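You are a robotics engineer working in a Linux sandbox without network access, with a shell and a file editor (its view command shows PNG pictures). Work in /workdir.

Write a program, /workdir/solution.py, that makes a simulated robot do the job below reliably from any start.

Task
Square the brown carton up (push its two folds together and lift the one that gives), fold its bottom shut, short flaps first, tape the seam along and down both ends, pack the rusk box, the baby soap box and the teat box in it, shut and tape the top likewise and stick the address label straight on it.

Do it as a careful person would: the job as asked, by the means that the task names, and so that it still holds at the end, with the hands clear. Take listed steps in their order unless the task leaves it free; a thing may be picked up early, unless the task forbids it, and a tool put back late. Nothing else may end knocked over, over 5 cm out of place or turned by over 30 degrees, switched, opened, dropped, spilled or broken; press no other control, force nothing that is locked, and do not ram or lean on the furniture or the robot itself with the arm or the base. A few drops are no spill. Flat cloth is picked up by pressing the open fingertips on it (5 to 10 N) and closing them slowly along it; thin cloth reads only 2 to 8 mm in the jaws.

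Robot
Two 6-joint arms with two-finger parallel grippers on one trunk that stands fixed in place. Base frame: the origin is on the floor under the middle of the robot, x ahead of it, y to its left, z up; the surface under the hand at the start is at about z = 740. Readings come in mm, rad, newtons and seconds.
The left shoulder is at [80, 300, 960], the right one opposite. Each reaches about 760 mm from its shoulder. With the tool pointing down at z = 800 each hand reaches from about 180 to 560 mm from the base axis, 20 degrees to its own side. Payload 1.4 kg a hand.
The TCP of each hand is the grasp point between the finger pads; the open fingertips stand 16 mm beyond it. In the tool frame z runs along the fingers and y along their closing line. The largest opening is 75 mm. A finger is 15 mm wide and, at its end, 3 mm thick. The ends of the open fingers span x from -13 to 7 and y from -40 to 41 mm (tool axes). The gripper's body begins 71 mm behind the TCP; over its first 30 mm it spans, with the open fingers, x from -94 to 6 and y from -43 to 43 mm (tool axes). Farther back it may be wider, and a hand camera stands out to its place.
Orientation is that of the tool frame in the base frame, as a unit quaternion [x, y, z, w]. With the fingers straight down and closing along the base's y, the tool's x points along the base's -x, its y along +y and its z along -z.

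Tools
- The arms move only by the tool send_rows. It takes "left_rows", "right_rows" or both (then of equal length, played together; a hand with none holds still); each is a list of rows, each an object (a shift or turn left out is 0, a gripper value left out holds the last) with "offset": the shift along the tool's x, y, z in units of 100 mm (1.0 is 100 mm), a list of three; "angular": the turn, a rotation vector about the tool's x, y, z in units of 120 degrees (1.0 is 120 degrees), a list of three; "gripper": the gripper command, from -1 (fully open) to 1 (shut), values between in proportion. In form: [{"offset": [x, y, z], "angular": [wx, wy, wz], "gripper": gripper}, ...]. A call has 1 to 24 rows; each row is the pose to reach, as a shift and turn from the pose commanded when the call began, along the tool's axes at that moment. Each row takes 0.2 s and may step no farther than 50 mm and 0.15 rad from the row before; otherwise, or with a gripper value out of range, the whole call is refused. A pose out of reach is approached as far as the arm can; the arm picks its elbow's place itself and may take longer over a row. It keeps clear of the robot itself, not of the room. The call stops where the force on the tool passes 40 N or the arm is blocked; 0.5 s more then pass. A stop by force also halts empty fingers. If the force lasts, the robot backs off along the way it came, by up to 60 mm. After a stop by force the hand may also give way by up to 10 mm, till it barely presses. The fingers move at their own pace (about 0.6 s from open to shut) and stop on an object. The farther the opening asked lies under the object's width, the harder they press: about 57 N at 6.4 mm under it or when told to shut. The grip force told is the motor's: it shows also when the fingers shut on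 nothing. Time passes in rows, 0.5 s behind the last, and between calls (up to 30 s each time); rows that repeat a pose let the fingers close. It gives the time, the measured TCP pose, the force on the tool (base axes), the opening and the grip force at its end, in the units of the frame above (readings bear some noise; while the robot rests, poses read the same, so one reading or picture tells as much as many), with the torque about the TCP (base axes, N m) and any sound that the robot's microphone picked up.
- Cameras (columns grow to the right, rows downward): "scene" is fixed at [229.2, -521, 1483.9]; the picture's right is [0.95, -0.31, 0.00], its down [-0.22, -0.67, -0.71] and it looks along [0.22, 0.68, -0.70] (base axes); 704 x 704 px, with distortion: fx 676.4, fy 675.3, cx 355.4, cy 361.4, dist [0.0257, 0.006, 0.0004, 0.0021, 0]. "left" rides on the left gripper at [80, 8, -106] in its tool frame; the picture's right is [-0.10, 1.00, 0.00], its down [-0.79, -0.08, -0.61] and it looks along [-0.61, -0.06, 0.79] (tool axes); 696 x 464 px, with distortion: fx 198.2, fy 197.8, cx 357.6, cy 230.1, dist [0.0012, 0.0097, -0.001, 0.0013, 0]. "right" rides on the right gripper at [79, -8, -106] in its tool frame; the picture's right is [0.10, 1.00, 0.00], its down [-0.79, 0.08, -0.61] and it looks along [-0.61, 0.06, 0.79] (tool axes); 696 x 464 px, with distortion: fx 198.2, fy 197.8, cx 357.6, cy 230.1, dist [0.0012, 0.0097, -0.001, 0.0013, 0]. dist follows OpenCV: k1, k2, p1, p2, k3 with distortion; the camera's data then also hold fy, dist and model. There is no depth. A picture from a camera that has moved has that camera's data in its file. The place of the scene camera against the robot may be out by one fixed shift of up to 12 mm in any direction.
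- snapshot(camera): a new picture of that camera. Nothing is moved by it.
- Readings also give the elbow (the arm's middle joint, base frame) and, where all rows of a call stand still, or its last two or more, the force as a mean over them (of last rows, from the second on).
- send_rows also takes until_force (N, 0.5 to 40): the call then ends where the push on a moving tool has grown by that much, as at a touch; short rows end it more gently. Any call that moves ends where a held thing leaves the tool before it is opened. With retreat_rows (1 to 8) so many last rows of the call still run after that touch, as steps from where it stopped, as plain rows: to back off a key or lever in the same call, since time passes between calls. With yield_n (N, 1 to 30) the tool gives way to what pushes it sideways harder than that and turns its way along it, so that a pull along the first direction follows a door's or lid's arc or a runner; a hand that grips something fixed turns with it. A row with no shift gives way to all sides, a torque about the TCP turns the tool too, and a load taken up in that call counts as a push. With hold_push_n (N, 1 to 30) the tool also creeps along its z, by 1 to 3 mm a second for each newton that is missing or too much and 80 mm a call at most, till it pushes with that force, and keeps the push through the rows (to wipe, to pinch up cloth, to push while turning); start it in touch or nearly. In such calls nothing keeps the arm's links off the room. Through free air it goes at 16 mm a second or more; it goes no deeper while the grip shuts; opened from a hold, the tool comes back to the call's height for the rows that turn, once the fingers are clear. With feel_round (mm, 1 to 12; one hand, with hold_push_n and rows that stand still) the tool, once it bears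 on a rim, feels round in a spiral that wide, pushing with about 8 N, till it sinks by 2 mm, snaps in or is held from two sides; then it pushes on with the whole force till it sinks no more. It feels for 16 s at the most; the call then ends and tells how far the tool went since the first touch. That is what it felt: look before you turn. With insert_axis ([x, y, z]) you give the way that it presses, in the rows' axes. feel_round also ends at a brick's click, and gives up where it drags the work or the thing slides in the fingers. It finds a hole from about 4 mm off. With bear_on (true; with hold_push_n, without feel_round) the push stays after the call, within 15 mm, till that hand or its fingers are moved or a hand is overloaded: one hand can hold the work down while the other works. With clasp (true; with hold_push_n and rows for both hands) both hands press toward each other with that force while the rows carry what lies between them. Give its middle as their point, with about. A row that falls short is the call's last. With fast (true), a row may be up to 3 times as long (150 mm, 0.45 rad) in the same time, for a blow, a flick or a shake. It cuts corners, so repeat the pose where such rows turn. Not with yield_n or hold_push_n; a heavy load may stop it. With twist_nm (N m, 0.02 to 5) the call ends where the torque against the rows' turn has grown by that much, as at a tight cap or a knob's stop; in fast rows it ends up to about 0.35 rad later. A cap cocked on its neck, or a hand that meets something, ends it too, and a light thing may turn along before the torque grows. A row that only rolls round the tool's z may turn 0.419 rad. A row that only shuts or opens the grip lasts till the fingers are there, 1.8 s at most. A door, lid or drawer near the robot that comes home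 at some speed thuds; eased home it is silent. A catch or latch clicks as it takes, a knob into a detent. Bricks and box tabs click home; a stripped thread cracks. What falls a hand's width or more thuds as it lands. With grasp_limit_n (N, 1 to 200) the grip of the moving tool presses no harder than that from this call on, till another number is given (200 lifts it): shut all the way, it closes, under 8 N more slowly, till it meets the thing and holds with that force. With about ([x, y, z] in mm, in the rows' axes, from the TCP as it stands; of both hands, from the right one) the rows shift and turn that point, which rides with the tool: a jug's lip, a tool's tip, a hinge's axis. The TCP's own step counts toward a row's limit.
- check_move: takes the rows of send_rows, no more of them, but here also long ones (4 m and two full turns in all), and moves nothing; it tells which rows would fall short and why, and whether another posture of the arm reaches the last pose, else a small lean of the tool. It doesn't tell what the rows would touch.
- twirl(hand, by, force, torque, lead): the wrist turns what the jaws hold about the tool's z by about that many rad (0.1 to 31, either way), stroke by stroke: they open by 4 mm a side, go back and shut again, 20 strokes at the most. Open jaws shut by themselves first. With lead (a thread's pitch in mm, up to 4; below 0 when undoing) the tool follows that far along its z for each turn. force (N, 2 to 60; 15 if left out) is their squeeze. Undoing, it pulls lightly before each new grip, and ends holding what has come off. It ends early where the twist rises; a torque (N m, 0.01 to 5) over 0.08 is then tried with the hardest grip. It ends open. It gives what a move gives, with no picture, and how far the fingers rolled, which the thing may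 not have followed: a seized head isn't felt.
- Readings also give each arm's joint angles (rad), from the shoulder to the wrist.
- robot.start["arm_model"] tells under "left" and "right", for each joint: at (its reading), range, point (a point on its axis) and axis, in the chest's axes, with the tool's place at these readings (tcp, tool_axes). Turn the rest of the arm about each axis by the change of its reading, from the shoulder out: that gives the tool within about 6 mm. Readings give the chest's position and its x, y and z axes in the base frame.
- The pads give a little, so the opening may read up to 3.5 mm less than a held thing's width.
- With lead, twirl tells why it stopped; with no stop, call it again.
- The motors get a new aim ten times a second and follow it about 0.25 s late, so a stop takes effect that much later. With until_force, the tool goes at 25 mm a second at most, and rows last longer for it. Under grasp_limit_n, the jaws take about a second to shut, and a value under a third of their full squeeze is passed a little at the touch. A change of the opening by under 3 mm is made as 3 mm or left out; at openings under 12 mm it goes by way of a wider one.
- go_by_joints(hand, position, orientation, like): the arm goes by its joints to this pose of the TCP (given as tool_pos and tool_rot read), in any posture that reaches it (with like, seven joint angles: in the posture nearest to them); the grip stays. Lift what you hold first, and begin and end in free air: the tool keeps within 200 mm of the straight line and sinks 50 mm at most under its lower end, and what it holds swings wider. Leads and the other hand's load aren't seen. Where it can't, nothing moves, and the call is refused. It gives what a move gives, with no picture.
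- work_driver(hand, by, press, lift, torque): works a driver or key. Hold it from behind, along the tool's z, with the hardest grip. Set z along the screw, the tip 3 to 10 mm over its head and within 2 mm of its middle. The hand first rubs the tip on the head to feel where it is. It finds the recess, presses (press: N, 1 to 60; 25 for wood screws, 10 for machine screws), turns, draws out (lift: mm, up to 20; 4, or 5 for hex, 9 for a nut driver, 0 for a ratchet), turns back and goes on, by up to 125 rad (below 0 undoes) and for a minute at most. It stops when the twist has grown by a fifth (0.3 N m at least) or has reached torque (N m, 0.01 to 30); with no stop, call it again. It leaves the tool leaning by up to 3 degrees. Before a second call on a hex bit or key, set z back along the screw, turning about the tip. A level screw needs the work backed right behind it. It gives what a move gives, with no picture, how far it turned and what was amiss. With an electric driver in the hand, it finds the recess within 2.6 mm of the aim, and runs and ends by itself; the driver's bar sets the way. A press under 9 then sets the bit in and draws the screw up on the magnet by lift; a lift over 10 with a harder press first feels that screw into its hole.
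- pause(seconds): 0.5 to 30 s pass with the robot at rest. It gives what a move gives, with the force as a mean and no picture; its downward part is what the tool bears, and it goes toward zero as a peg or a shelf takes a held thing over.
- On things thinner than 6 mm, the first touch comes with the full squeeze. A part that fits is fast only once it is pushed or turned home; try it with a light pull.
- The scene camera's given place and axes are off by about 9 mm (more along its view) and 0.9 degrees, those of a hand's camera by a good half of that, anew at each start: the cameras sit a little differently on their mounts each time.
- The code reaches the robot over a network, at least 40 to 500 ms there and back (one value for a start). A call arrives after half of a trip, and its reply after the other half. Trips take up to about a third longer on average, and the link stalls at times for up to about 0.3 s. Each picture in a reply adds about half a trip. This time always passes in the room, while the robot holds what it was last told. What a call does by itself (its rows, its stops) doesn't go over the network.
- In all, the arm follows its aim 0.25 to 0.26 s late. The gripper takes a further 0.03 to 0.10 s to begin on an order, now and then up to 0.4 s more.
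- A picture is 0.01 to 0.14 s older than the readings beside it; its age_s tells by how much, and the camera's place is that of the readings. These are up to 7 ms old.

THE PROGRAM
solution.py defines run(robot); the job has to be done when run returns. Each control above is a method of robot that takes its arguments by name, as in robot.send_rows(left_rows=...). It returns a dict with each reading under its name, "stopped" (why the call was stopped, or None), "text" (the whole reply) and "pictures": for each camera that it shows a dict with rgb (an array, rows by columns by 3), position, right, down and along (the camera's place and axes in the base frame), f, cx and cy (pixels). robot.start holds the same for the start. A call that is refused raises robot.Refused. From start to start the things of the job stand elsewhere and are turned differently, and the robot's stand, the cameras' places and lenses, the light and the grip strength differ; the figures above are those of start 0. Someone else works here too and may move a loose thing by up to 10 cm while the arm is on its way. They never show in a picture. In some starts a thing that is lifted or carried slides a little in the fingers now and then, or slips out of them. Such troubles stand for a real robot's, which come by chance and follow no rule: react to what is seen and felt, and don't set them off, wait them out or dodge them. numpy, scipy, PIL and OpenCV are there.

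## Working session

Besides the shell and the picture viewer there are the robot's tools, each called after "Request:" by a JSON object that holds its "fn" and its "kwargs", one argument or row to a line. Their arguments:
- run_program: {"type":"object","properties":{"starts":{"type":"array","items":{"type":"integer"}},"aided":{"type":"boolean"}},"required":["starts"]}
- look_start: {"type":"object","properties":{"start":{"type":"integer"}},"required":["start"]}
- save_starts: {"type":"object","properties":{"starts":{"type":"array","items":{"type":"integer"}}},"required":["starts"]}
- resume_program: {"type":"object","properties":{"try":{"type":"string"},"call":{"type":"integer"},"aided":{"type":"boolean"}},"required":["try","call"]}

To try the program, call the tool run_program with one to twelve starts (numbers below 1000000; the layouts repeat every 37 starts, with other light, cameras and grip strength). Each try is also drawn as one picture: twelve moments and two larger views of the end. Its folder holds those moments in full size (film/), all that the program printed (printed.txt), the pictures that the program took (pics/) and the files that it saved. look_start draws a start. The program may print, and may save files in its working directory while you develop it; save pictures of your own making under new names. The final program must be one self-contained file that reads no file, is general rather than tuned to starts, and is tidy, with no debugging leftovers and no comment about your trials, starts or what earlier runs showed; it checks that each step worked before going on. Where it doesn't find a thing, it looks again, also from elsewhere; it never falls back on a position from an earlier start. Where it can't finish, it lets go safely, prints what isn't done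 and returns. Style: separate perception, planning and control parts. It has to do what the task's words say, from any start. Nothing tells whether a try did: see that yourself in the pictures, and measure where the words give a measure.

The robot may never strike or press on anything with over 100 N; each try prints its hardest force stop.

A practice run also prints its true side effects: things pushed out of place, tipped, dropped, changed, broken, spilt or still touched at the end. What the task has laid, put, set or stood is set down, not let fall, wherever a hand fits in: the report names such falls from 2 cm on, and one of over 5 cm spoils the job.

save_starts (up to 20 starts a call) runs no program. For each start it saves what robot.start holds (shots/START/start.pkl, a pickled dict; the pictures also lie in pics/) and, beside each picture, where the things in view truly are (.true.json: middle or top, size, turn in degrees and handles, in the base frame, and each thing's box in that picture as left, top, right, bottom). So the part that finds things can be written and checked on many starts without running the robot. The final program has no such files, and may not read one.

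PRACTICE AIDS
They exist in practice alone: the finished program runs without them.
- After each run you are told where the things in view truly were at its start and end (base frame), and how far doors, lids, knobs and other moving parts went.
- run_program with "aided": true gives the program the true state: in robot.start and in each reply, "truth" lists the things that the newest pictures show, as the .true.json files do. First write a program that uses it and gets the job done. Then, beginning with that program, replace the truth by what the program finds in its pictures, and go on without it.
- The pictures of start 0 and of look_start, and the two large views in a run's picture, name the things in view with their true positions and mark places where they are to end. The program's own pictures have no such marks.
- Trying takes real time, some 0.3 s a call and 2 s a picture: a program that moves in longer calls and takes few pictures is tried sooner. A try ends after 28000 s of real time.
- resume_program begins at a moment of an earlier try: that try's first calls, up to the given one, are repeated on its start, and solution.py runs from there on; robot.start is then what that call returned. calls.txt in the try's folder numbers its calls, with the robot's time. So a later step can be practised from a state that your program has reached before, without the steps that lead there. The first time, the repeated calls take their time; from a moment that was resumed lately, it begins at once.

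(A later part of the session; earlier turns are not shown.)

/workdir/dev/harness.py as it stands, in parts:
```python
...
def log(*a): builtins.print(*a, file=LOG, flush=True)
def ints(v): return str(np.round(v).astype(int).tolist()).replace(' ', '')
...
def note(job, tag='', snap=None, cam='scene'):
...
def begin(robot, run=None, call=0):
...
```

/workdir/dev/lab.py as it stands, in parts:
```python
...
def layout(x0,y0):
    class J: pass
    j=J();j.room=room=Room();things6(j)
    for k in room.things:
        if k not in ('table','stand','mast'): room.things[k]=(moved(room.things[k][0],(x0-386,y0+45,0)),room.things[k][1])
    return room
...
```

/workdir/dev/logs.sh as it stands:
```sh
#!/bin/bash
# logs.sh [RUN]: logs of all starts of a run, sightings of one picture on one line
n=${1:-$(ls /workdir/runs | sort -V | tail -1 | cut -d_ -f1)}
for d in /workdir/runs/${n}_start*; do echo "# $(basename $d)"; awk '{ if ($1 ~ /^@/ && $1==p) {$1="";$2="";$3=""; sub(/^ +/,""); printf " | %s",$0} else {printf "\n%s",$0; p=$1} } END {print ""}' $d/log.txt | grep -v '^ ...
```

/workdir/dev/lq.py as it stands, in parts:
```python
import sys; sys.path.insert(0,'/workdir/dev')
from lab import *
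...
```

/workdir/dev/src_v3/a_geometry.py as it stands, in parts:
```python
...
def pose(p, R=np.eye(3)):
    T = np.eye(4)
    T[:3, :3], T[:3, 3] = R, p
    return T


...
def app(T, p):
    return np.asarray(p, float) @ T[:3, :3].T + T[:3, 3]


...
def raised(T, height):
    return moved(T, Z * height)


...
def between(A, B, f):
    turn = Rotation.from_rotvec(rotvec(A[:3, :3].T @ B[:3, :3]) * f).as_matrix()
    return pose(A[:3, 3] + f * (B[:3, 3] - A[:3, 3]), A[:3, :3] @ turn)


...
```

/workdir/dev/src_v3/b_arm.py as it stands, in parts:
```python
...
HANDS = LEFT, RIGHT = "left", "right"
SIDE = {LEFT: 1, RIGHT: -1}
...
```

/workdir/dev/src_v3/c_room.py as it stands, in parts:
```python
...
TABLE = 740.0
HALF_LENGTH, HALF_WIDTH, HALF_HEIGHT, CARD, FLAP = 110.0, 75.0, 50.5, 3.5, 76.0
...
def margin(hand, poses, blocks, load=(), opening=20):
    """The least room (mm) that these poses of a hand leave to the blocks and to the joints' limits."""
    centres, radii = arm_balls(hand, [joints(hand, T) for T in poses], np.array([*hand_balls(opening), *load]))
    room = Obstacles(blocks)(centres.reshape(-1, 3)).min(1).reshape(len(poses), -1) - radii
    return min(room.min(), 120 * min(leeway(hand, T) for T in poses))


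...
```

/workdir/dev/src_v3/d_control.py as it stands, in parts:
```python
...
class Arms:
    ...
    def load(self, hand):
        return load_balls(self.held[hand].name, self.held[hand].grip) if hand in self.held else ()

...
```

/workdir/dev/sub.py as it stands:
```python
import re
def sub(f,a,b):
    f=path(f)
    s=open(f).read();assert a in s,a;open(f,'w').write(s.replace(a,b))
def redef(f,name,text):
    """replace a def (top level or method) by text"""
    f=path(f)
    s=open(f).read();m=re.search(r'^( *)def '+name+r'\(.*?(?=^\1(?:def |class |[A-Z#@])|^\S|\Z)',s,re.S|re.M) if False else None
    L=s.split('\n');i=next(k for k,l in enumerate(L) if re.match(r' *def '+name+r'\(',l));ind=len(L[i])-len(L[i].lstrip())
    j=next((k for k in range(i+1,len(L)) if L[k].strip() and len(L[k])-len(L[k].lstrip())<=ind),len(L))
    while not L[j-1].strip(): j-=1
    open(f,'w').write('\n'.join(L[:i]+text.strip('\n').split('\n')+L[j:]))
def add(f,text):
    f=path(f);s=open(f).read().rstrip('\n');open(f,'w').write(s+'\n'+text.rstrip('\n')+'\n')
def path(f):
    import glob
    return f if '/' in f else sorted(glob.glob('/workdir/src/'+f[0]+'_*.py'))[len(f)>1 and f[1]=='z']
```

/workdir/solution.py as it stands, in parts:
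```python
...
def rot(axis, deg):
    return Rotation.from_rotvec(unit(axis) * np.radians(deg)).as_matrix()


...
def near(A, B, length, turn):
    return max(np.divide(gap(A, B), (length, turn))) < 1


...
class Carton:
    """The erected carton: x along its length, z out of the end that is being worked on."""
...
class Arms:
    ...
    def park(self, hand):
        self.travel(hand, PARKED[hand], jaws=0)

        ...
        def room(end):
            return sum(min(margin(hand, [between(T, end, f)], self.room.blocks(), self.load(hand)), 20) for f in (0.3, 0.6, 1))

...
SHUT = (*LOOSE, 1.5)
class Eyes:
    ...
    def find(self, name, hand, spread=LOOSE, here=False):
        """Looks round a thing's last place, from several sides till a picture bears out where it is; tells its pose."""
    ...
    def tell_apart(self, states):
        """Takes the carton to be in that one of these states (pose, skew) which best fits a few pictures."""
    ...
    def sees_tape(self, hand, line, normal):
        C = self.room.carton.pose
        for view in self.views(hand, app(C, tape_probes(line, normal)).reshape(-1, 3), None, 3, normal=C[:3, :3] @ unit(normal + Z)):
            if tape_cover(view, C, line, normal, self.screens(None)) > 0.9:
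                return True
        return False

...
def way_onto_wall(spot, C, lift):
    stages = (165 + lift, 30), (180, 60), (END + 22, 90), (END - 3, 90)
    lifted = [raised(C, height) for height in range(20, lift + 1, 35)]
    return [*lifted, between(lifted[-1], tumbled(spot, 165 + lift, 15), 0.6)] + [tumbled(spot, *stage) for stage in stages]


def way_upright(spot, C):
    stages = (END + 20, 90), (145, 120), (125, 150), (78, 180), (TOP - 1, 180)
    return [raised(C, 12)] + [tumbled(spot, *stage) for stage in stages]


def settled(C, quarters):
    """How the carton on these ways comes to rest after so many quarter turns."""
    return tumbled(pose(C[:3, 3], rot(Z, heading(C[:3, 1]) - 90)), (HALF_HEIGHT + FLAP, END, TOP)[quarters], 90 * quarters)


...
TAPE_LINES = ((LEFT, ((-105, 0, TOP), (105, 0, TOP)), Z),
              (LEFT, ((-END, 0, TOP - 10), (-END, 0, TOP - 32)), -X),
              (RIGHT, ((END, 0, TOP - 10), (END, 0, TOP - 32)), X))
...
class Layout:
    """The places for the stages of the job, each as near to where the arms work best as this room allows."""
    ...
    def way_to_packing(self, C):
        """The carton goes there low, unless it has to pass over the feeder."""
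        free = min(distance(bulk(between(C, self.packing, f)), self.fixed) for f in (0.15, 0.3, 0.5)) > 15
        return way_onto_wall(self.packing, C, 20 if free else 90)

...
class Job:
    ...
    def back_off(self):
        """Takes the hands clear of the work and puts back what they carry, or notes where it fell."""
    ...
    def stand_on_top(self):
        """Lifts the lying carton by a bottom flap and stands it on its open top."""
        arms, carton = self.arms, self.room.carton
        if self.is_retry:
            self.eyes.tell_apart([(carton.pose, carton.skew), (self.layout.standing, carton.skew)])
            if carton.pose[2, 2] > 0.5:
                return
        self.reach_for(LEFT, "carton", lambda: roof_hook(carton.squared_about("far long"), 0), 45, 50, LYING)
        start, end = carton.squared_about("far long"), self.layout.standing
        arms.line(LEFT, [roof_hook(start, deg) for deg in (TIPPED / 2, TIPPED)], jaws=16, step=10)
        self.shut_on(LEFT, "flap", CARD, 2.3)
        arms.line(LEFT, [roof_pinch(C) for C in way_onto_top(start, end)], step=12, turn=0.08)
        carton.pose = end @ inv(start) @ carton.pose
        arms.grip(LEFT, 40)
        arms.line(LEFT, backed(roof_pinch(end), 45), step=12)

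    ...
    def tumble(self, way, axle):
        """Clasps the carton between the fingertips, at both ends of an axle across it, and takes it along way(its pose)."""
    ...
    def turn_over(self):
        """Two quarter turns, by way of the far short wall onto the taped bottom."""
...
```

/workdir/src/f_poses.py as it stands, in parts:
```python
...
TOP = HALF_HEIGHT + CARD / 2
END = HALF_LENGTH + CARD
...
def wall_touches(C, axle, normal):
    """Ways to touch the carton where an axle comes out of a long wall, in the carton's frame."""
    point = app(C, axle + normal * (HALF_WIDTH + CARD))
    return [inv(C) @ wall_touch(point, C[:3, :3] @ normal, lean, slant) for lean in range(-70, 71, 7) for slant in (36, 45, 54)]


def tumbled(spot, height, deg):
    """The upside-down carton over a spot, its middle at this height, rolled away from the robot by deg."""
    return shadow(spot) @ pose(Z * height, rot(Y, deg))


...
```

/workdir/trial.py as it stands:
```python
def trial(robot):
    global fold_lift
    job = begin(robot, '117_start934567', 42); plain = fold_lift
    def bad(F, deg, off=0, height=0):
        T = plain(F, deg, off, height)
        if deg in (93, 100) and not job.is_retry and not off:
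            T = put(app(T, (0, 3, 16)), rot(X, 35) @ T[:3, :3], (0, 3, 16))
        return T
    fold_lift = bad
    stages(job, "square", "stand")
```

```bash
cd /workdir && python3 - <<'EOF'
import glob,re
import numpy as np
out=[]
for f in sorted(glob.glob('runs/*/log.txt')):
    n=int(f.split('/')[1].split('_')[0])
    if n<80: continue
    L=open(f).read().split('\n')
    I=[i for i,l in enumerate(L) if ' clasp ' in l]
    if not I: continue
    first=[I[0]]
    for i in I[1:]:
        if i-first[-1]==2: first.append(i)
        else: break
    if len(first)<8: continue
    row=[]
    for i,deg,h in ((first[-4],30,185),(first[-3],60,180),(first[-2],90,135)):
        d={k.strip():np.array(eval(v)) for k,v in re.findall(r'([a-z ]+)(\[.*?\])',L[i+1])}
        if 'left wall' in d and 'right wall' in d:
            c=(d['left wall']+d['right wall'])/2; v=d['right wall']-d['left wall']
            a=np.radians(deg); row.append((round(-c[0]*np.sin(a)+c[2]*np.cos(a)), round(np.degrees(np.arctan2(-v[2],v[0])))))
    if row: out.append((f.split('/')[1],len(first),row))
for o in out: print(o[0].replace('_start',':'),*[f'{a},{b}°' for a,b in o[2]],end=' | ')
EOF
for f in src/[a-h]_*.py dev/harness.py trial.py; do cat $f; echo; echo; done > /tmp/dev.py
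cat > /tmp/lee.py <<'EOF'
import os,runpy,pickle; os.chdir('/tmp/dry')
g=runpy.run_path('/tmp/dev.py'); globals().update(g)
st=pickle.load(open('/workdir/runs/117_start934567/state_98.pkl','rb'))
L=st['job']['layout']; blocks={k:v for k,v in st['things'].items()}
for h1,h2,mid in ((185,180,None),(195,200,(175,80)),(200,205,(180,85)),(205,210,(190,90))):
    C=L['bottom']; spot=L['packing']
    stages=[(h1,30),(h2,60)]+([mid] if mid else [])+[(END+22,90),(END-3,90)]
    lifted=[raised(C,20)]
    way=[*lifted,between(lifted[-1],tumbled(spot,h1,15),.6)]+[tumbled(spot,*s) for s in stages]
    r=[]
    for hand in HANDS:
        n=SIDE[hand]*Y; W=[C@pose(20*n),*way]
        m=[margin(hand,[c@T for c in W],blocks,opening=0) for T in wall_touches(C,-10*Z,n)]
        k=int(np.argmax(m)); r.append((round(m[k]),-70+7*(k//3),(36,45,54)[k%3]))
    low=min(min(app(between(a,b,f),[(x,0,z) for x in(-END,END) for z in (TOP,-HALF_HEIGHT-FLAP)])[:,2])-TABLE for a,b in zip(way[1:-2],way[2:-1]) for f in np.linspace(0,1,11))
    print(h1,h2,mid,r,round(low,1))
EOF
echo; python3 /tmp/lee.py; grep -n -A9 "^def margin" src/*.py | cut -d- -f3-
```

```text
082:0 -5,0° -7,1° -9,0° | 085:10 -4,0° -5,0° -7,-1° | 085:11 -3,-1° -2,-1° -4,-2° | 085:16 -7,1° -8,0° -10,-1° | 085:3 -6,-1° -5,-1° -6,-2° | 085:30 -6,2° -7,1° -8,1° | 085:4 -6,2° -7,2° -10,1° | 085:6 -5,1° -6,0° -5,-1° | 086:25 -10,1° -14,1° -16,1° | 086:3 -6,-1° -5,-1° -7,-2° | 088:20 -5,1° -8,0° -11,0° | 088:3 -5,0° -6,-1° -7,-2° | 088:5 -11,2° -15,2° -17,1° | 092:0 -3,0° -3,0° -4,-1° | 092:10 -3,-1° -4,-2° -5,-3° | 092:11 -6,1° -8,1° -11,0° | 092:15 -8,1° -9,1° -10,0° | 094:1 -10,1° -10,1° -10,1° | 094:44 -7,1° -7,1° -10,1° | 094:45 -7,1° -7,1° -8,0° | 094:49 -4,0° -5,-1° -6,-1° | 094:50 -2,1° -3,0° -4,-1° | 095:14 -3,-1° -4,-2° -4,-3° |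 095:17 -3,-1° -4,-2° -4,-2° | 095:19 -2,-1° -2,-2° -4,-2° | 095:21 -2,-1° -4,-2° -5,-2° | 095:22 -4,-1° -4,-1° -5,-2° | 096:23 -4,0° -5,0° -6,1° | 096:26 -2,-1° -5,-2° -5,-2° | 096:28 -4,1° -4,0° -6,0° | 100:24 -5,1° -5,0° -6,0° | 100:27 -2,-1° -2,-2° -2,-2° | 100:29 -4,1° -5,1° -6,0° | 100:32 -7,2° -10,2° -12,1° | 100:35 -4,0° -5,-1° -5,-2° | 100:36 -6,1° -4,0° -6,0° | 109:3700 -3,-1° -2,-1° -4,-2° | 114:407033 -6,0° -6,-1° -6,-1° | 117:712345 -1,-1° -4,0° -6,0° | 117:934567 -6,1° -7,0° -8,-1° | 
185 180 None [(48, -56, 54), (30, -70, 54)] 12.8
195 200 (175, 80) [(48, -56, 54), (31, -70, 54)] 22.0
200 205 (180, 85) [(45, -56, 45), (31, -70, 54)] 22.0
205 210 (190, 90) [(45, -56, 45), (17, -70, 45)] 22.0
src/c_room.py:175:def margin(hand, poses, blocks, load=(), opening=20):
    """The least room (mm) that these poses of a hand leave to the blocks and to the joints' limits."""
    centres, radii = arm_balls(hand, [joints(hand, T) for T in poses], np.array([*hand_balls(opening), *load]))
    room = Obstacles(blocks)(centres.reshape(-1, 3)).min(1).reshape(len(poses), -1) - radii
    return min(room.min(), 120 * min(leeway(hand, T) for T in poses))


LATTICE = np.mgrid[-1:1:9j, -1:1:9j, -1:1:7j].reshape(3, -1).T
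```

```bash
cd /workdir && python3 - <<'EOF'
import sys; sys.path.insert(0,'/workdir/dev')
from sub import *
sub('f','''    stages = (165 + lift, 30), (180, 60), (END + 22, 90), (END - 3, 90)
    lifted = [raised(C, height) for height in range(20, lift + 1, 35)]
    return [*lifted, between(lifted[-1], tumbled(spot, 165 + lift, 15), 0.6)]''','''    clear = max(165 + lift, 200)
    stages = (clear, 30), (205, 60), (178, 85), (END + 22, 90), (END - 3, 90)
    lifted = [raised(C, height) for height in range(20, lift + 1, 35)]
    return [*lifted, between(lifted[-1], tumbled(spot, clear, 15), 0.6)]''')
sub('f','(END + 20, 90), (145, 120), (125, 150), (78, 180)','(END + 26, 90), (152, 120), (131, 150), (80, 180)')
sub('g','''        if self.is_retry:
            self.eyes.tell_apart([(settled(carton.pose, quarters), 0.0) for quarters in range(3)])
''','''        for _ in range(3 * self.is_retry):
            before = carton.pose
            self.eyes.tell_apart([(settled(before, quarters), 0.0) for quarters in range(3)])
            if near(before, carton.pose, 40, 0.3):
                break
''')
EOF
cat > trial.py <<'EOF'
def trial(robot): stages(begin(robot), "find", "turn the")
EOF
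for f in src/[a-h]_*.py dev/harness.py trial.py; do cat $f; echo; echo; done > solution.py; cp solution.py /tmp/new.py
cat > /tmp/cmp.py <<'EOF'
import os,runpy,pickle,glob,sys; os.chdir('/tmp/dry')
G=[runpy.run_path(f) for f in ('/tmp/dev.py','/tmp/new.py')]
seen=set()
for f in sorted(glob.glob('/workdir/runs/*/state_*.pkl'),reverse=True):
    if int(f.split('/')[3].split('_')[0])<92: continue
    st=pickle.load(open(f,'rb')); L=st['job'].get('layout')
    if not L: continue
    import numpy as np
    key=tuple(np.rint(np.r_[L['bottom'][:2,3]/8,L['packing'][:2,3]/8,L['fixed']['feeder'][0][:2,3]/50]))
    if key in seen: continue
    seen.add(key); out=[]
    for g in G:
        globals().update(g); l=Layout.__new__(Layout); vars(l).update(L); r=[]
        for C,way,ax in ((l.bottom,l.way_to_packing(l.bottom),-10),(tumbled(l.packing,END,90),way_upright(l.packing,tumbled(l.packing,END,90)),-28)):
            for hand in HANDS:
                n=SIDE[hand]*Y
                r.append(round(max(margin(hand,[c@T for c in [C@pose(20*n),*way]],l.fixed,opening=0) for T in wall_touches(C,ax*Z,n))))
        out.append(r)
    print(f.split('/')[3],ints(L['bottom'][:2,3]),ints(L['packing'][:2,3]),*out)
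EOF
python3 /tmp/cmp.py
```

```text
129_start934567 [435,-45] [360,-42] [58, 30, 23, 24] [58, 31, 23, 24]
117_start592018 [412,-150] [360,-42] [29, 8, 23, 24] [29, 8, 23, 24]
115_start407033 [435,-60] [375,-57] [61, 25, 30, 24] [60, 24, 30, 24]
109_start3700 [435,-45] [360,-42] [48, 30, 17, 24] [44, 31, 17, 24]
109_start25916 [435,-45] [360,-42] [45, 30, 17, 24] [44, 31, 17, 24]
101_start71 [435,-45] [360,-42] [62, 30, 23, 24] [60, 31, 23, 24]
101_start29 [435,-45] [360,-42] [40, 30, 17, 24] [40, 31, 17, 24]
100_start35 [435,-45] [360,-42] [27, 30, 17, 24] [27, 31, 17, 24]
100_start14 [435,-45] [360,-42] [17, 30, 13, 24] [17, 31, 13, 24]
094_start18 [420,-15] [360,-42] [57, 21, 23, 24] [57, 21, 23, 24]
```

Request:
{"fn": "run_program", "kwargs": {
  "starts": [575634],
  "aided": true
}}

```text
start 575634: the program ran to its end; ended at 658 s after 289 calls; force stops 0; side effects: none; picture: runs/134_start575634/film.png
truly, at the start (base frame, mm): brown carton middle [386.0, 5.0, 742.0], turned -90.0 degrees; rusk box middle [269.0, 226.0, 760.0], turned -96.0 degrees; brown carton inside top [341.0, 5.0, 818.0], turned -90.0 degrees; baby soap box middle [391.0, 220.0, 756.0], turned -90.0 degrees; teat box middle [370.0, 405.0, 760.0], turned -102.0 degrees; address label middle [520.0, 240.0, 815.0], turned -90.0 degrees; brown carton front bottom flap middle [297.0, 5.0, 742.0], turned to 0.0 degrees (shut 90.0, open 0.0); brown carton left bottom flap middle [301.0, 40.0, 748.0], turned to 0.0 degrees (shut 90.0, open 0.0); brown carton back bottom flap middle [297.0, -145.0, 751.0], turned to 0.0 degrees (shut 90.0, open 0.0); brown carton left wall middle [386.0, 40.0, 748.0], turned to 2.0 degrees (shut 90.0, open 0.0); brown carton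 back wall middle [386.0, -145.0, 751.0], turned to 178.0 degrees (shut 90.0, open 0.0); brown carton right bottom flap middle [301.0, -180.0, 744.0], turned to -0.0 degrees (shut 90.0, open 0.0); brown carton right wall middle [386.0, -180.0, 744.0], turned to 2.0 degrees (shut 90.0, open 0.0); brown carton left top flap middle [471.0, 40.0, 748.0], turned to 0.0 degrees (shut 90.0, open 0.0); brown carton front top flap middle [475.0, 5.0, 742.0], turned to 0.0 degrees (shut 90.0, open 0.0); label feeder middle [546.0, 240.0, 777.0], turned -90.0 degrees
truly, at the end (base frame, mm): brown carton middle [363.0, -117.0, 792.0], turned -175.0 degrees; rusk box middle [269.0, 226.0, 760.0], turned -96.0 degrees; brown carton inside top [356.0, -41.0, 748.0], turned -175.0 degrees; baby soap box middle [391.0, 220.0, 756.0], turned -90.0 degrees; teat box middle [370.0, 405.0, 760.0], turned -102.0 degrees; address label middle [520.0, 240.0, 815.0], turned -90.0 degrees; blue tape gun middle [396.0, -443.0, 769.0], turned -95.0 degrees; brown carton back top flap middle [342.0, 35.0, 881.0], turned to -0.2 degrees (shut 90.0, open 0.0); brown carton left top flap middle [464.0, -31.0, 877.0], turned to 0.0 degrees (shut 90.0, open 0.0); brown carton front top flap middle [363.0, -117.0, 881.0], turned to 0.6 degrees (shut 90.0, open 0.0); brown carton right top flap middle [241.0, -52.0, 877.0], turned to 0.0 degrees (shut 90.0, open 0.0); brown carton back wall middle [342.0, 35.0, 792.0], turned to 92.6 degrees (shut 90.0, open 0.0); brown carton left wall middle [464.0, -31.0, 792.0], turned to 87.4 degrees (shut 90.0, open 0.0); brown carton back bottom flap middle [346.0, -3.0, 742.0], turned to 90.2 degrees (shut 90.0, open 0.0); brown carton right wall middle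 [241.0, -51.0, 792.0], turned to 87.4 degrees (shut 90.0, open 0.0); brown carton left bottom flap middle [426.0, -36.0, 746.0], turned to 89.9 degrees (shut 90.0, open 0.0)
truly, parts that move: brown carton front bottom flap turns from 90 (shut) to 0 (open) degrees: 0 at the start, -1.2 to 90.3 on the way, 90.2 at the end; brown carton left bottom flap turns from 90 (shut) to 0 (open) degrees: 0 at the start, -9 to 162.4 on the way, 89.9 at the end; brown carton back bottom flap turns from 90 (shut) to 0 (open) degrees: 0 at the start, -1.4 to 90.3 on the way, 90.2 at the end; brown carton left wall turns from 90 (shut) to 0 (open) degrees: 2 at the start, 2 to 135 on the way, 87.4 at the end; brown carton back wall turns from 90 (shut) to 0 (open) degrees: 178 at the start, 45 to 178 on the way, 92.6 at the end; brown carton right bottom flap turns from 90 (shut) to 0 (open) degrees: -0 at the start, -0 to 91 on the way, 89.9 at the end; brown carton right wall turns from 90 (shut) to 0 (open) degrees: 2 at the start, 2 to 135 on the way, 87.4 at the end; brown carton left top flap turns from 90 (shut) to 0 (open) degrees: 0 at the start, 0 to 0 on the way, 0 at the end
Trying to tape the bottom: the tape does not cover the seam and both ends
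```

```bash
cd /workdir && cp dev/final_v4.py solution.py; sed -n '/== tape the bottom/,$p' runs/134_start575634/log.txt | sed -E 's/ (bb|fb|lb|lw|rb)=[0-9]+//g; s/back wall.*//' | cut -c1-130; grep -n "turn_over" runs/134_start575634/who.txt | awk '{printf "%s:%s ",$1,$4}' | cut -c1-900
```

```text
== tape the bottom: call 247 t 565
@250 tumble r cart [40,5,5,2,3,5] [-7,3,0]~2 [2,90,90,90,90]
@253 tumble l cart [24,6,5,5,6,4] [-7,11,0]~5 [2,90,90,90,90]
[588] clasp -5 Le[15,9,-9]F[-4,-5,1] Re[-4,-19,-12]F[6,6,-1] d[13,2,0] -2.1deg t90
     left wall[-99,5,0] right wall[125,-1,0] 
[589] clasp -6 Le[18,10,-9]F[-5,-6,0] Re[-3,-23,-13]F[6,7,-1] d[15,2,0] -1.1deg t90
     left wall[-97,5,0] right wall[127,-1,0] 
[590] clasp -6 Le[18,11,-14]F[-5,-5,3] Re[-3,-25,-16]F[-4,7,4] d[16,2,-4] -1.1deg t90
     left wall[-96,4,-4] right wall[128,0,-4] 
[593] clasp -5 Le[7,12,-12]F[-1,-8,2] Re[5,-23,-16]F[-4,6,3] d[16,0,-3] -1.2deg t91
     left wall[-96,3,-1] right wall[127,-3,-6] 
[596] clasp -5 Le[-4,13,-15]F[1,-7,2] Re[11,-19,-9]F[0,13,-3] d[16,-1,-2] -4.0deg t92
     left wall[-96,5,0] right wall[128,-8,-5] 
[598] clasp -4 Le[-5,11,-12]F[2,-6,3] Re[6,-18,-12]F[-2,10,0] d[17,-1,-2] -9.0deg t94
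     left wall[-95,7,0] right wall[128,-9,-4] 
[600] clasp -4 Le[-6,8,-8]F[3,-6,2] Re[1,-18,-12]F[-2,10,0] d[17,-1,-2] -41.0deg t94
     left wall[-94,6,0] right wall[128,-9,-3] 
[602] clasp -4 Le[-6,8,-6]F[2,-7,1] Re[0,-17,-12]F[-1,9,1] d[16,-1,-1] 90.0deg t93
     left wall[-96,4,-1] right wall[128,-6,-1] 
[604] clasp -4 Le[-7,8,-3]F[2,-8,-1] Re[-3,-18,-6]F[-3,12,-4] d[-3,0,-1] 89.0deg t87
     left wall[-114,-5,-1] right wall[108,5,-2] 
@268 turn_over r cart [23,22,11,14,8] [0,-3,0]~6 [1,90,90,90,90]
@271 tumble r cart [36,30,5,8,8,5] [-4,-3,0]~7 [1,90,90,90,90]
@274 tumble l cart [35,12,13,6,3,10] [0,-3,0]~6 [0,90,90,90,90]
[636] clasp -5 Le[1,6,-6]F[5,-13,-4] Re[7,-5,-3]F[0,6,0] d[0,-76,-76] -89.6deg t87
     right wall[112,7,0] 
[637] clasp -5 Le[3,9,-10]F[4,-13,-3] Re[10,-8,-3]F[1,11,-2] d[0,-77,-72] -88.6deg t87
     right wall[112,8,2] 
[638] clasp -5 Le[3,11,-14]F[2,-11,-1] Re[10,-8,-6]F[-1,8,1] d[4,0,21] -12.6deg t90
     right wall[120,2,2] 
[640] clasp -5 Le[3,10,-14]F[2,-10,-1] Re[13,-9,-8]F[-6,1,5] d[6,-26,65] -50.0deg t89
     right wall[120,4,2] 
[642] clasp -4 Le[1,11,-15]F[-1,-7,2] Re[7,-10,-9]F[-1,10,0] d[6,1,4] 0.0deg t91
     right wall[121,0,3] 
[644] clasp -5 Le[-1,8,-12]F[1,-7,3] Re[3,-10,-13]F[-1,7,2] d[7,1,6] 0.0deg t90
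     right wall[122,1,2] 
[646] clasp -5 Le[-3,7,-11]F[1,-8,2] Re[-4,-11,-12]F[0,6,3] d[5,1,8] 0.0deg t90
     right wall[120,0,5] 
[648] clasp -4 Le[-3,7,-8]F[1,-9,1] Re[-4,-11,-8]F[0,10,-1] d[4,1,-1] 0.0deg t90
     right wall[119,0,-1] 
@289 turn_over l cart [24,23,24,7,3,10] [-2,-2,0]~1 [2,90,90,90,90]
== turn the carton over: call 289 t 657
255:255:tumble:2141 256:256:tumble:2143 257:257:tumble:2143 258:258:tumble:2143 259:259:tumble:2143 260:260:tumble:2143 261:261:tumble:2143 262:262:tumble:2143 263:263:tumble:2143 264:264:tumble:2143 265:265:tumble:2150 266:266:tumble:2151 267:267:turn_over:2164 268:268:turn_over:2164 276:276:tumble:2141 277:277:tumble:2143 278:278:tumble:2143 279:279:tumble:2143 280:280:tumble:2143 281:281:tumble:2143 282:282:tumble:2143 283:283:tumble:2143 284:284:tumble:2143 285:285:tumble:2150 286:286:tumble:2151 287:287:turn_over:2168 288:288:turn_over:2169 289:289:turn_over:2169 
```

```bash
cd /workdir && sed -n '/== fold the bottom/,/== tape the bottom/p' runs/134_start575634/log.txt | sed -E 's/ (lb|lw|rb)=[0-9]+//g' | cut -c1-140; cat > trial.py <<'EOF'
def trial(robot):
    job = begin(robot, '134_start575634', 266); a = job.arms
    a.command, a.aim, a.adrift = dict(a.reading), dict(a.read), set(HANDS)
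    try: job.eyes.find("carton", RIGHT, SHUT)
    except Trouble as e: log('T', e)
    job.back_off(); job.is_retry = True
    job.turn_over(); note(job, 'end')
    stages(job, "pack the rusk", "pack the rusk")
EOF
for f in src/[a-h]_*.py dev/harness.py trial.py; do cat $f; echo; echo; done > solution.py
```

```text
== fold the bottom: call 158 t 376
@161 hold_seam l cart [35,29,35,34,10,12] [0,-2,0]~1 [2,90,90,40,51]
[390] landing 40.0 bb=53 fb=42 d[-1,2,0] 0.9deg t90
[391] landing 50 Le[7,-10,7]F[-1,2,-3] bb=62 fb=52 d[-1,5,0] -0.1deg t90
[393] landing 62 Le[10,-11,11]F[0,1,-7] bb=71 fb=64 d[-1,6,0] -0.1deg t90
[394] landing 75 Le[12,-12,13]F[0,0,-8] bb=82 fb=79 d[-2,8,0] -0.1deg t90
[395] landing 90 Le[13,-13,18]F[3,-2,-15] bb=90 fb=90 d[-2,8,0] -0.1deg t90
[395] held Le[13,-13,18]F[3,-2,-15] bb=90 fb=90 d[-2,8,0] -0.1deg t90
@170 take_gun r gun [49,48] [-3,-1,0]-0 
@173 glance take_gun r gun [39] [-1,-1] [-3,-1,0]-0
gun roll 0.0 21.8
hub 0.9926100335695636
[421] s-174 e-3,-5 p0.3 roller[121,-5,8] n21 [1,5,5] d[-2,8,0] rip
[423] s-157 e-5,-1 p0.8 roller[121,-3,23] n20 [1,4,4] d[-2,8,0] rip
[425] s-142 e-4,-1 p1.3 roller[121,-2,39] n20 [1,5,5] d[-2,8,0] rip
[426] edge -132 sunk 5 roller[116,-1,56] n21 [0,5,5] d[-2,8,0]
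[427] edge -125 sunk 12 roller[94,-10,63] n24 [-2,5,4] d[-2,8,0] rip
[429] s-118 e14,-10 p-0.4 roller[97,-10,63] n20 [-2,4,4] d[-2,8,0]
[430] s-105 e-1,-8 p-0.3 roller[101,-5,61] n12 [-2,5,5] d[-2,8,0]
[433] s-80 e-5,-3 p0.4 roller[81,-2,60] n8 [-2,5,6] d[-2,8,0] rip
[435] s-40 e-5,-1 p0.9 roller[40,2,59] n9 [-2,4,5] d[-2,8,0] rip
[443] side Le[0,-12,24]F[1,-4,-14] Re[3,0,8]F[-4,-3,-1] bb=90 fb=90 ft=4 d[-2,3,0] -0.1deg t90
[449] s20 e1,-0 p0.9 roller[-25,2,60] n-12 [-1,4,5] d[-2,3,0] rip, rip, rip, rip
[454] s70 e-3,-1 p1.2 roller[-72,0,59] n-36 [-1,4,4] d[-2,3,0] rip, rip
[457] s96 e0,-0 p1.2 roller[-101,0,59] n-51 [0,4,3] d[-2,3,0] rip, rip
[459] edge 106 sunk 0 roller[-112,0,59] n-55 [0,5,2] d[-2,3,0]
[460] edge 113 sunk 7 roller[-125,0,52] n-55 [-3,5,1] d[-2,3,0]
[462] s140 e7,-1 p0.3 roller[-126,-4,32] n-60 [-4,5,0] d[-1,2,0]
[464] s152 e3,-2 p-0.0 roller[-124,-4,24] n-60 [-4,5,0] d[1,2,0] rip
[465] s166 e2,-5 p-0.3 roller[-120,-5,11] n-60 [-4,5,0] d[4,7,0]
[467] s180 e0,-2 p-0.3 roller[-119,-4,-1] n-60 [-4,5,2] d[5,6,0] rip
lowered 0 3.6
@215 set_down r gun [43,44] [-3,-2,0]-1 
@217 is_taped l cart [30,30,23,5,30,5] [-5,0,0]~2 [2,90,90,90,90]
@220 tape l 1.00
@222 tape l 1.00
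@225 tape r 0.83
@228 tape r 0.83
@230 tape r 0.67
TROUBLE @230 the tape does not cover the seam and both ends tape_end:2251
@237 is_taped l cart [30,31,8,30] [-4,1,0]~1 [2,90,90,90,90]
@239 tape l 1.00
@241 tape l 1.00
@244 tape r 0.83
@247 tape r 0.92
== tape the bottom: call 247 t 565
```

Request:
{"fn": "resume_program", "kwargs": {
  "try": "130_start575634",
  "call": 233,
  "aided": true
}}

```text
start 575634: the program ran to its end; ended at 725 s after 60 calls; force stops 0; side effects: carton back top is still touched; carton front top is still touched; picture: runs/135_start575634/film.png
truly, at the start (base frame, mm): brown carton middle [386.0, 5.0, 742.0], turned -90.0 degrees; rusk box middle [269.0, 226.0, 760.0], turned -96.0 degrees; brown carton inside top [341.0, 5.0, 818.0], turned -90.0 degrees; baby soap box middle [391.0, 220.0, 756.0], turned -90.0 degrees; teat box middle [370.0, 405.0, 760.0], turned -102.0 degrees; address label middle [520.0, 240.0, 815.0], turned -90.0 degrees; brown carton front bottom flap middle [297.0, 5.0, 742.0], turned to 0.0 degrees (shut 90.0, open 0.0); brown carton left bottom flap middle [301.0, 40.0, 748.0], turned to 0.0 degrees (shut 90.0, open 0.0); brown carton back bottom flap middle [297.0, -145.0, 751.0], turned to 0.0 degrees (shut 90.0, open 0.0); brown carton left wall middle [386.0, 40.0, 748.0], turned to 2.0 degrees (shut 90.0, open 0.0); brown carton back wall middle [386.0, -145.0, 751.0], turned to 178.0 degrees (shut 90.0, open 0.0); brown carton right bottom flap middle [301.0, -180.0, 744.0], turned to -0.0 degrees (shut 90.0, open 0.0); brown carton right wall middle [386.0, -180.0, 744.0], turned to 2.0 degrees (shut 90.0, open 0.0); brown carton left top flap middle [471.0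, 40.0, 748.0], turned to 0.0 degrees (shut 90.0, open 0.0); brown carton front top flap middle [475.0, 5.0, 742.0], turned to 0.0 degrees (shut 90.0, open 0.0); label feeder middle [546.0, 240.0, 777.0], turned -90.0 degrees
truly, at the end (base frame, mm): brown carton middle [345.0, -126.0, 792.0], turned 177.0 degrees; rusk box middle [269.0, 226.0, 760.0], turned -96.0 degrees; baby soap box middle [391.0, 220.0, 756.0], turned -90.0 degrees; teat box middle [370.0, 405.0, 760.0], turned -102.0 degrees; address label middle [520.0, 240.0, 815.0], turned -90.0 degrees; brown carton back top flap middle [348.0, 20.0, 881.0], turned to 10.6 degrees (shut 90.0, open 0.0); brown carton front top flap middle [345.0, -119.0, 881.0], turned to 10.7 degrees (shut 90.0, open 0.0); brown carton left top flap middle [458.0, -54.0, 877.0], turned to 0.0 degrees (shut 90.0, open 0.0); brown carton back wall middle [348.0, 27.0, 792.0], turned to 91.5 degrees (shut 90.0, open 0.0); brown carton right top flap middle [235.0, -45.0, 877.0], turned to 0.9 degrees (shut 90.0, open 0.0); brown carton left wall middle [458.0, -54.0, 792.0], turned to 88.5 degrees (shut 90.0, open 0.0); brown carton back bottom flap middle [346.0, -11.0, 742.0], turned to 90.2 degrees (shut 90.0, open 0.0); brown carton right wall middle [235.0, -45.0, 792.0], turned to 88.5 degrees (shut 90.0, open 0.0); brown carton right bottom flap middle [273.0, -46.0, 746.0], turned to 89.9 degrees (shut 90.0, open 0.0); label feeder middle [546.0, 240.0, 777.0], turned -90.0 degrees; carton leaflet middle [745.0, -117.0, 873.0], turned -91.0 degrees
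truly, parts that move: brown carton front bottom flap turns from 90 (shut) to 0 (open) degrees: 0 at the start, 0 to 90.2 on the way, 90.2 at the end; brown carton left bottom flap turns from 90 (shut) to 0 (open) degrees: 0 at the start, 0 to 90 on the way, 89.9 at the end; brown carton back bottom flap turns from 90 (shut) to 0 (open) degrees: 0 at the start, 0 to 90.3 on the way, 90.2 at the end; brown carton left wall turns from 90 (shut) to 0 (open) degrees: 2 at the start, 2 to 88.5 on the way, 88.5 at the end; brown carton back wall turns from 90 (shut) to 0 (open) degrees: 178 at the start, 91.5 to 178 on the way, 91.5 at the end; brown carton right bottom flap turns from 90 (shut) to 0 (open) degrees: -0 at the start, -0 to 89.9 on the way, 89.9 at the end; brown carton right wall turns from 90 (shut) to 0 (open) degrees: 2 at the start, 2 to 88.5 on the way, 88.5 at the end; brown carton left top flap turns from 90 (shut) to 0 (open) degrees: 0 at the start, 0 to 0 on the way, 0 at the end
```

```bash
cd /workdir && cp dev/final_v4.py solution.py; dev/logs.sh | sed -E 's/ (bb|fb|lb|lw|rb)=[0-9]+//g' | cut -c1-150 | head -50
```

```text
# 135_start575634
regain right False [ 0.1  0.1  0.3 -0.   0.1 -0.1]
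@269 trial r cart [9,9,9,10,6,12] NO [2,90,90,90,90]
@272 trial r cart [7,9,7,12,1,1] NO [2,90,90,90,90]
@274 trial r cart [10,16,7,10,15,7] NO [2,90,90,90,90]
@276 trial r cart [12,11,13,8,6,8] NO [2,90,90,90,90]
@278 trial r cart [10,6,6,3,7,4] NO [2,90,90,90,90]
T the carton is not to be seen
regain left False [ 0.5 -0.8  0.9 -0.1 -0.1  0. ]
apart [46, 25, 21]
@293 turn_over l cart [9,22,19,10,11,14] NO [0,90,90,90,90]
@296 turn_over l cart [12,19,19,18,11,12] NO [0,90,90,90,90]
@298 turn_over l cart [8,35,21,16,13,9] [-1,-3,36]~38 [-1,90,90,90,90]
@300 turn_over l cart [32,31,17,18,13,10] [0,-5,36]~39 [-1,90,90,90,90]
apart [110, 34, 82]
@309 turn_over l cart [27,22,27,26,17,3] [0,-5,36]~38 [-1,90,90,90,90]
@311 tumble r cart [34,2,3,2,1,2] [-1,-1,36]~39 [-1,90,90,90,90]
@314 tumble l cart [28,6,17,25,12,4] [4,-2,36]~39 [-1,90,90,90,90]
[705] clasp -6 Le[6,13,-5]F[3,-9,-3] Re[7,-9,-5]F[0,5,1] d[-4,1,-74] 0.5deg t90
     left wall[109,1,-74] right wall[-116,0,-74] back wall[-6,77,-74] brown carton[-1,-76,-74]
[707] clasp -8 Le[8,16,-5]F[4,-11,-4] Re[9,-12,-5]F[0,7,0] bt=4 d[-1,1,-74] 0.5deg t90
     left wall[111,2,-74] right wall[-113,0,-74] back wall[-3,77,-74] brown carton[2,-77,-74]
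[708] clasp -8 Le[8,19,-12]F[0,-9,0] Re[10,-13,-10]F[-4,3,3] bt=5 d[-2,1,-80] 1.5deg t91
     left wall[110,4,-82] right wall[-114,-2,-80] back wall[-5,78,-82] brown carton[2,-76,-80]
[710] clasp -8 Le[9,20,-14]F[-2,-7,2] Re[11,-14,-9]F[-2,7,2] bt=5 d[-1,0,-82] 0.5deg t92
     left wall[111,1,-82] right wall[-113,-1,-80] back wall[-4,76,-84] brown carton[2,-77,-78]
[712] clasp -8 Le[11,20,-14]F[-4,-5,4] Re[11,-14,-10]F[-2,7,2] bt=6 d[0,0,-82] -0.5deg t92
     left wall[112,0,-84] right wall[-112,1,-82] back wall[-2,76,-86] brown carton[1,-77,-80]
[716] clasp -7 Le[6,20,-17]F[-2,-6,3] Re[14,-13,-8]F[-3,7,2] bt=6 d[3,-1,-80] 0.4deg t92
     left wall[115,-1,-80] right wall[-109,-1,-81] back wall[1,77,-82] brown carton[5,-78,-78]
[718] clasp -6 Le[-1,21,-19]F[-1,-8,3] Re[9,-11,-13]F[-2,7,3] bt=6 ft=3 d[25,1,-76] -2.0deg t91
     left wall[130,-2,-39] right wall[-81,4,-114] back wall[25,78,-77] brown carton[25,-76,-76]
[720] clasp -6 Le[-5,17,-13]F[0,-8,1] Re[5,-11,-13]F[-1,9,1] bt=6 ft=3 d[44,1,-62] -1.0deg t91
     left wall[130,0,9] right wall[-42,2,-133] back wall[44,77,-63] brown carton[45,-77,-60]
[722] clasp -6 Le[-4,14,-10]F[0,-9,1] Re[0,-10,-13]F[0,8,2] bt=6 ft=4 d[58,1,-45] 0.0deg t90
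     left wall[120,1,49] right wall[-3,2,-139] back wall[57,78,-46] brown carton[59,-75,-44]
[724] clasp -31 Le[0,-13,35]F[-3,0,-13] Re[1,12,34]F[-2,0,-13] bt=11 ft=11 d[84,-6,-14] -8.0deg t90
     left wall[84,-20,97] right wall[84,8,-125] back wall[84,70,-6] brown carton[84,-82,-22]
FAIL Trouble('the carton is not between the hands') tumble:2149
```

```bash
cd /workdir && sed -n '/    def is_taped(/,/^$/p;/    def tape_end(/,/^$/p;/    def pack(/,/^$/p;/    def carry(/,/^$/p' src/g_job.py; sed -n '/^def tape_cover(/,/^$/p;/    def sees_tape(/,/^$/p' src/e_vision.py; grep -n -A3 "^TAPE_LINES" src/*.py | cut -d: -f3- ; grep -n "tape_note" -B8 -A5 src/e_vision.py | cut -d- -f2- | head -30; grep -n tell_apart src/g_job.py
```

```text
    def carry(self, goal):
        """Takes the carton by the near short flap as well, pulls it square and sets it down, keeping hold."""
        carton = self.room.carton
        self.pinch(LEFT, near_short_pinch(carton.squared_about("near short"), carton.flaps["near short"]))
        note(self, "pinched")
        way = [raised(between(carton.pose, goal, f), 8) for f in np.linspace(0, 1, 6)] + [goal]
        self.arms.lines({LEFT: [*map(near_short_pinch, way, np.linspace(carton.flaps["near short"], -10, len(way)))],
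                         RIGHT: [*map(far_short_pinch, way, np.linspace(carton.flaps["far short"], 10, len(way)))]}, step=12, turn=0.07)
        carton.pose, carton.skew, carton.flaps["far short"] = goal, 0.0, 10
        note(self, "carried", "carried")

    def pack(self, name):
        self.pick(name)
        self.stow(name)
        if (abs(inv(self.room.carton.pose) @ self.eyes.find(name, LEFT, here=True))[:2, 3] > (HALF_LENGTH, HALF_WIDTH)).any():
            raise Trouble(f"the {name} is not in the carton")

    def is_taped(self):
        self.eyes.find("carton", LEFT, SHUT)
        for hand, line, normal in TAPE_LINES:
            self.arms.park(OTHER[hand])
            if not self.eyes.sees_tape(hand, line, normal):
                return False
        return True

    def tape_end(self):
        if self.room.carton.taped and self.is_taped():
            return
        self.hold_seam()
        self.bring_gun()
        self.tape_seam()
        self.set_down(RIGHT, self.layout.gun_rest)
        if not self.is_taped():
            raise Trouble("the tape does not cover the seam and both ends")

def tape_cover(view, C, line, normal, screens=()):
    """The share of a line on the carton at C that is seen to be more orange than the card on both sides."""
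    points = app(C, tape_probes(line, normal))
    tones = view.sample(view.tone, view.pixels(points))
    # The first measure holds in any shade, the second under any sheen.
    orange = np.stack([tones @ ORANGE, np.log(np.maximum(np.exp(tones) @ (2, -1, -1), 1))], -1)
    covered = (orange[:, :2].min(1) > np.median(orange[:, 2:], 0).max(0) + 0.08).any(1)
    return (covered & view.shows(points[:, 0], [shut_block(C), *screens])).mean()

    def sees_tape(self, hand, line, normal):
        C = self.room.carton.pose
        for view in self.views(hand, app(C, tape_probes(line, normal)).reshape(-1, 3), None, 3, normal=C[:3, :3] @ unit(normal + Z)):
            tape_note(self, view, tape_cover(view, C, line, normal))
            if DRY or tape_cover(view, C, line, normal, self.screens(None)) > 0.9:
                return True
        return False

TAPE_LINES = ((LEFT, ((-105, 0, TOP), (105, 0, TOP)), Z),
src/f_poses.py-275-              (LEFT, ((-END, 0, TOP - 10), (-END, 0, TOP - 32)), -X),
src/f_poses.py-276-              (RIGHT, ((END, 0, TOP - 10), (END, 0, TOP - 32)), X))
        view = self.view(RIGHT, hub)
        patches = cv2.connectedComponents((view.tone @ ORANGE < 0.05).astype(np.uint8))[1]
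        column, row = view.pixels(hub).astype(int)
        return patches == patches[row, column]

    def sees_tape(self, hand, line, normal):
        C = self.room.carton.pose
        for view in self.views(hand, app(C, tape_probes(line, normal)).reshape(-1, 3), None, 3, normal=C[:3, :3] @ unit(normal + Z)):
434:            tape_note(self, view, tape_cover(view, C, line, normal))
            if DRY or tape_cover(view, C, line, normal, self.screens(None)) > 0.9:
                return True
        return False

    def discover(self, views, name):
187:        self.eyes.tell_apart([(lying_pose(F, deg), 90 - deg) for deg in range(2, 83, 10)])
236:            self.eyes.tell_apart([(carton.pose, carton.skew), (self.layout.standing, carton.skew)])
494:            self.eyes.tell_apart([(settled(before, quarters), 0.0) for quarters in range(3)])
```

```bash
cd /workdir && python3 - <<'EOF'
import sys; sys.path.insert(0,'/workdir/dev')
from sub import *
redef('g','turn_over','''
    def find_tumbled(self):
        """Finds how far the carton has been turned; upside down it has the same outline as upright, but tape on top."""
        carton = self.room.carton
        for _ in range(3):
            before = carton.pose
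            self.eyes.tell_apart([(settled(before, quarters), 0.0) for quarters in range(3)])
            if near(before, carton.pose, 40, 0.3):
                break
        if abs(carton.pose[2, 2]) > 0.5:
            carton.pose = settled(carton.pose, 0)
            carton.pose = settled(carton.pose, 0 if self.eyes.sees_tape(*TAPE_LINES[0]) else 2)

    def turn_over(self):
        """Two quarter turns, by way of the far short wall onto the taped bottom."""
        carton, onto_bottom = self.room.carton, partial(way_upright, self.layout.packing)
        if self.is_retry:
            self.find_tumbled()
        if carton.pose[2, 2] > 0.5:
            self.tumble(self.layout.way_to_packing, -10 * Z)
            carton.pose = settled(carton.pose, 1)
            self.eyes.find("carton", RIGHT, SHUT)
        if carton.pose[2, 2] > -0.5:
            self.tumble(onto_bottom, -28 * Z)
        elif not near(carton.pose, onto_bottom(carton.pose)[-1], 40, 0.3):
            self.tumble(lambda C: [raised(C, 25), *onto_bottom(C)[-2:]], -28 * Z)
        carton.pose = settled(carton.pose, 2)
        self.arms.park(RIGHT)
        self.room.carton = Carton(self.eyes.find("carton", LEFT, SHUT) @ pose((0, 0, 0), rot(Y, 180)), False)
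''')
EOF
for f in src/[a-h]_*.py dev/harness.py trial.py; do cat $f; echo; echo; done > solution.py
```

```text
(no output)
```

Request:
{"fn": "resume_program", "kwargs": {
  "try": "130_start575634",
  "call": 233,
  "aided": true
}}

```text
start 575634: the program ran to its end; ended at 787 s after 88 calls; force stops 0; side effects: none; picture: runs/136_start575634/film.png
truly, at the start (base frame, mm): brown carton middle [386.0, 5.0, 742.0], turned -90.0 degrees; rusk box middle [269.0, 226.0, 760.0], turned -96.0 degrees; brown carton inside top [341.0, 5.0, 818.0], turned -90.0 degrees; baby soap box middle [391.0, 220.0, 756.0], turned -90.0 degrees; teat box middle [370.0, 405.0, 760.0], turned -102.0 degrees; address label middle [520.0, 240.0, 815.0], turned -90.0 degrees; brown carton front bottom flap middle [297.0, 5.0, 742.0], turned to 0.0 degrees (shut 90.0, open 0.0); brown carton left bottom flap middle [301.0, 40.0, 748.0], turned to 0.0 degrees (shut 90.0, open 0.0); brown carton back bottom flap middle [297.0, -145.0, 751.0], turned to 0.0 degrees (shut 90.0, open 0.0); brown carton left wall middle [386.0, 40.0, 748.0], turned to 2.0 degrees (shut 90.0, open 0.0); brown carton back wall middle [386.0, -145.0, 751.0], turned to 178.0 degrees (shut 90.0, open 0.0); brown carton right bottom flap middle [301.0, -180.0, 744.0], turned to -0.0 degrees (shut 90.0, open 0.0); brown carton right wall middle [386.0, -180.0, 744.0], turned to 2.0 degrees (shut 90.0, open 0.0); brown carton left top flap middle [471.0, 40.0, 748.0], turned to 0.0 degrees (shut 90.0, open 0.0); brown carton front top flap middle [475.0, 5.0, 742.0], turned to 0.0 degrees (shut 90.0, open 0.0); label feeder middle [546.0, 240.0, 777.0], turned -90.0 degrees
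truly, at the end (base frame, mm): brown carton middle [369.0, -116.0, 792.0], turned -175.0 degrees; rusk box middle [384.0, -72.0, 767.0], turned -176.0 degrees; brown carton inside top [363.0, -40.0, 748.0], turned -175.0 degrees; baby soap box middle [391.0, 220.0, 756.0], turned -90.0 degrees; teat box middle [370.0, 405.0, 760.0], turned -102.0 degrees; address label middle [520.0, 240.0, 815.0], turned -90.0 degrees; brown carton back top flap middle [352.0, 36.0, 881.0], turned to 1.4 degrees (shut 90.0, open 0.0); brown carton front top flap middle [369.0, -117.0, 881.0], turned to -0.7 degrees (shut 90.0, open 0.0); brown carton right top flap middle [250.0, -50.0, 877.0], turned to 1.0 degrees (shut 90.0, open 0.0); brown carton left top flap middle [472.0, -30.0, 877.0], turned to 0.0 degrees (shut 90.0, open 0.0); blue tape gun middle [398.0, -438.0, 769.0], turned -95.0 degrees; brown carton back wall middle [352.0, 37.0, 792.0], turned to 91.5 degrees (shut 90.0, open 0.0); brown carton right wall middle [249.0, -49.0, 792.0], turned to 88.5 degrees (shut 90.0, open 0.0); brown carton left wall middle [472.0, -30.0, 792.0], turned to 88.5 degrees (shut 90.0, open 0.0); brown carton back bottom flap middle [356.0, -1.0, 742.0], turned to 90.2 degrees (shut 90.0, open 0.0); brown carton front bottom flap middle [366.0, -78.0, 742.0], turned to 90.2 degrees (shut 90.0, open 0.0)
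truly, parts that move: brown carton front bottom flap turns from 90 (shut) to 0 (open) degrees: 0 at the start, 0 to 90.2 on the way, 90.2 at the end; brown carton left bottom flap turns from 90 (shut) to 0 (open) degrees: 0 at the start, 0 to 90 on the way, 89.9 at the end; brown carton back bottom flap turns from 90 (shut) to 0 (open) degrees: 0 at the start, 0 to 90.3 on the way, 90.2 at the end; brown carton left wall turns from 90 (shut) to 0 (open) degrees: 2 at the start, 2 to 88.5 on the way, 88.5 at the end; brown carton back wall turns from 90 (shut) to 0 (open) degrees: 178 at the start, 91.5 to 178 on the way, 91.5 at the end; brown carton right bottom flap turns from 90 (shut) to 0 (open) degrees: -0 at the start, -0 to 89.9 on the way, 89.9 at the end; brown carton right wall turns from 90 (shut) to 0 (open) degrees: 2 at the start, 2 to 88.5 on the way, 88.5 at the end; brown carton left top flap turns from 90 (shut) to 0 (open) degrees: 0 at the start, 0 to 0 on the way, 0 at the end
```

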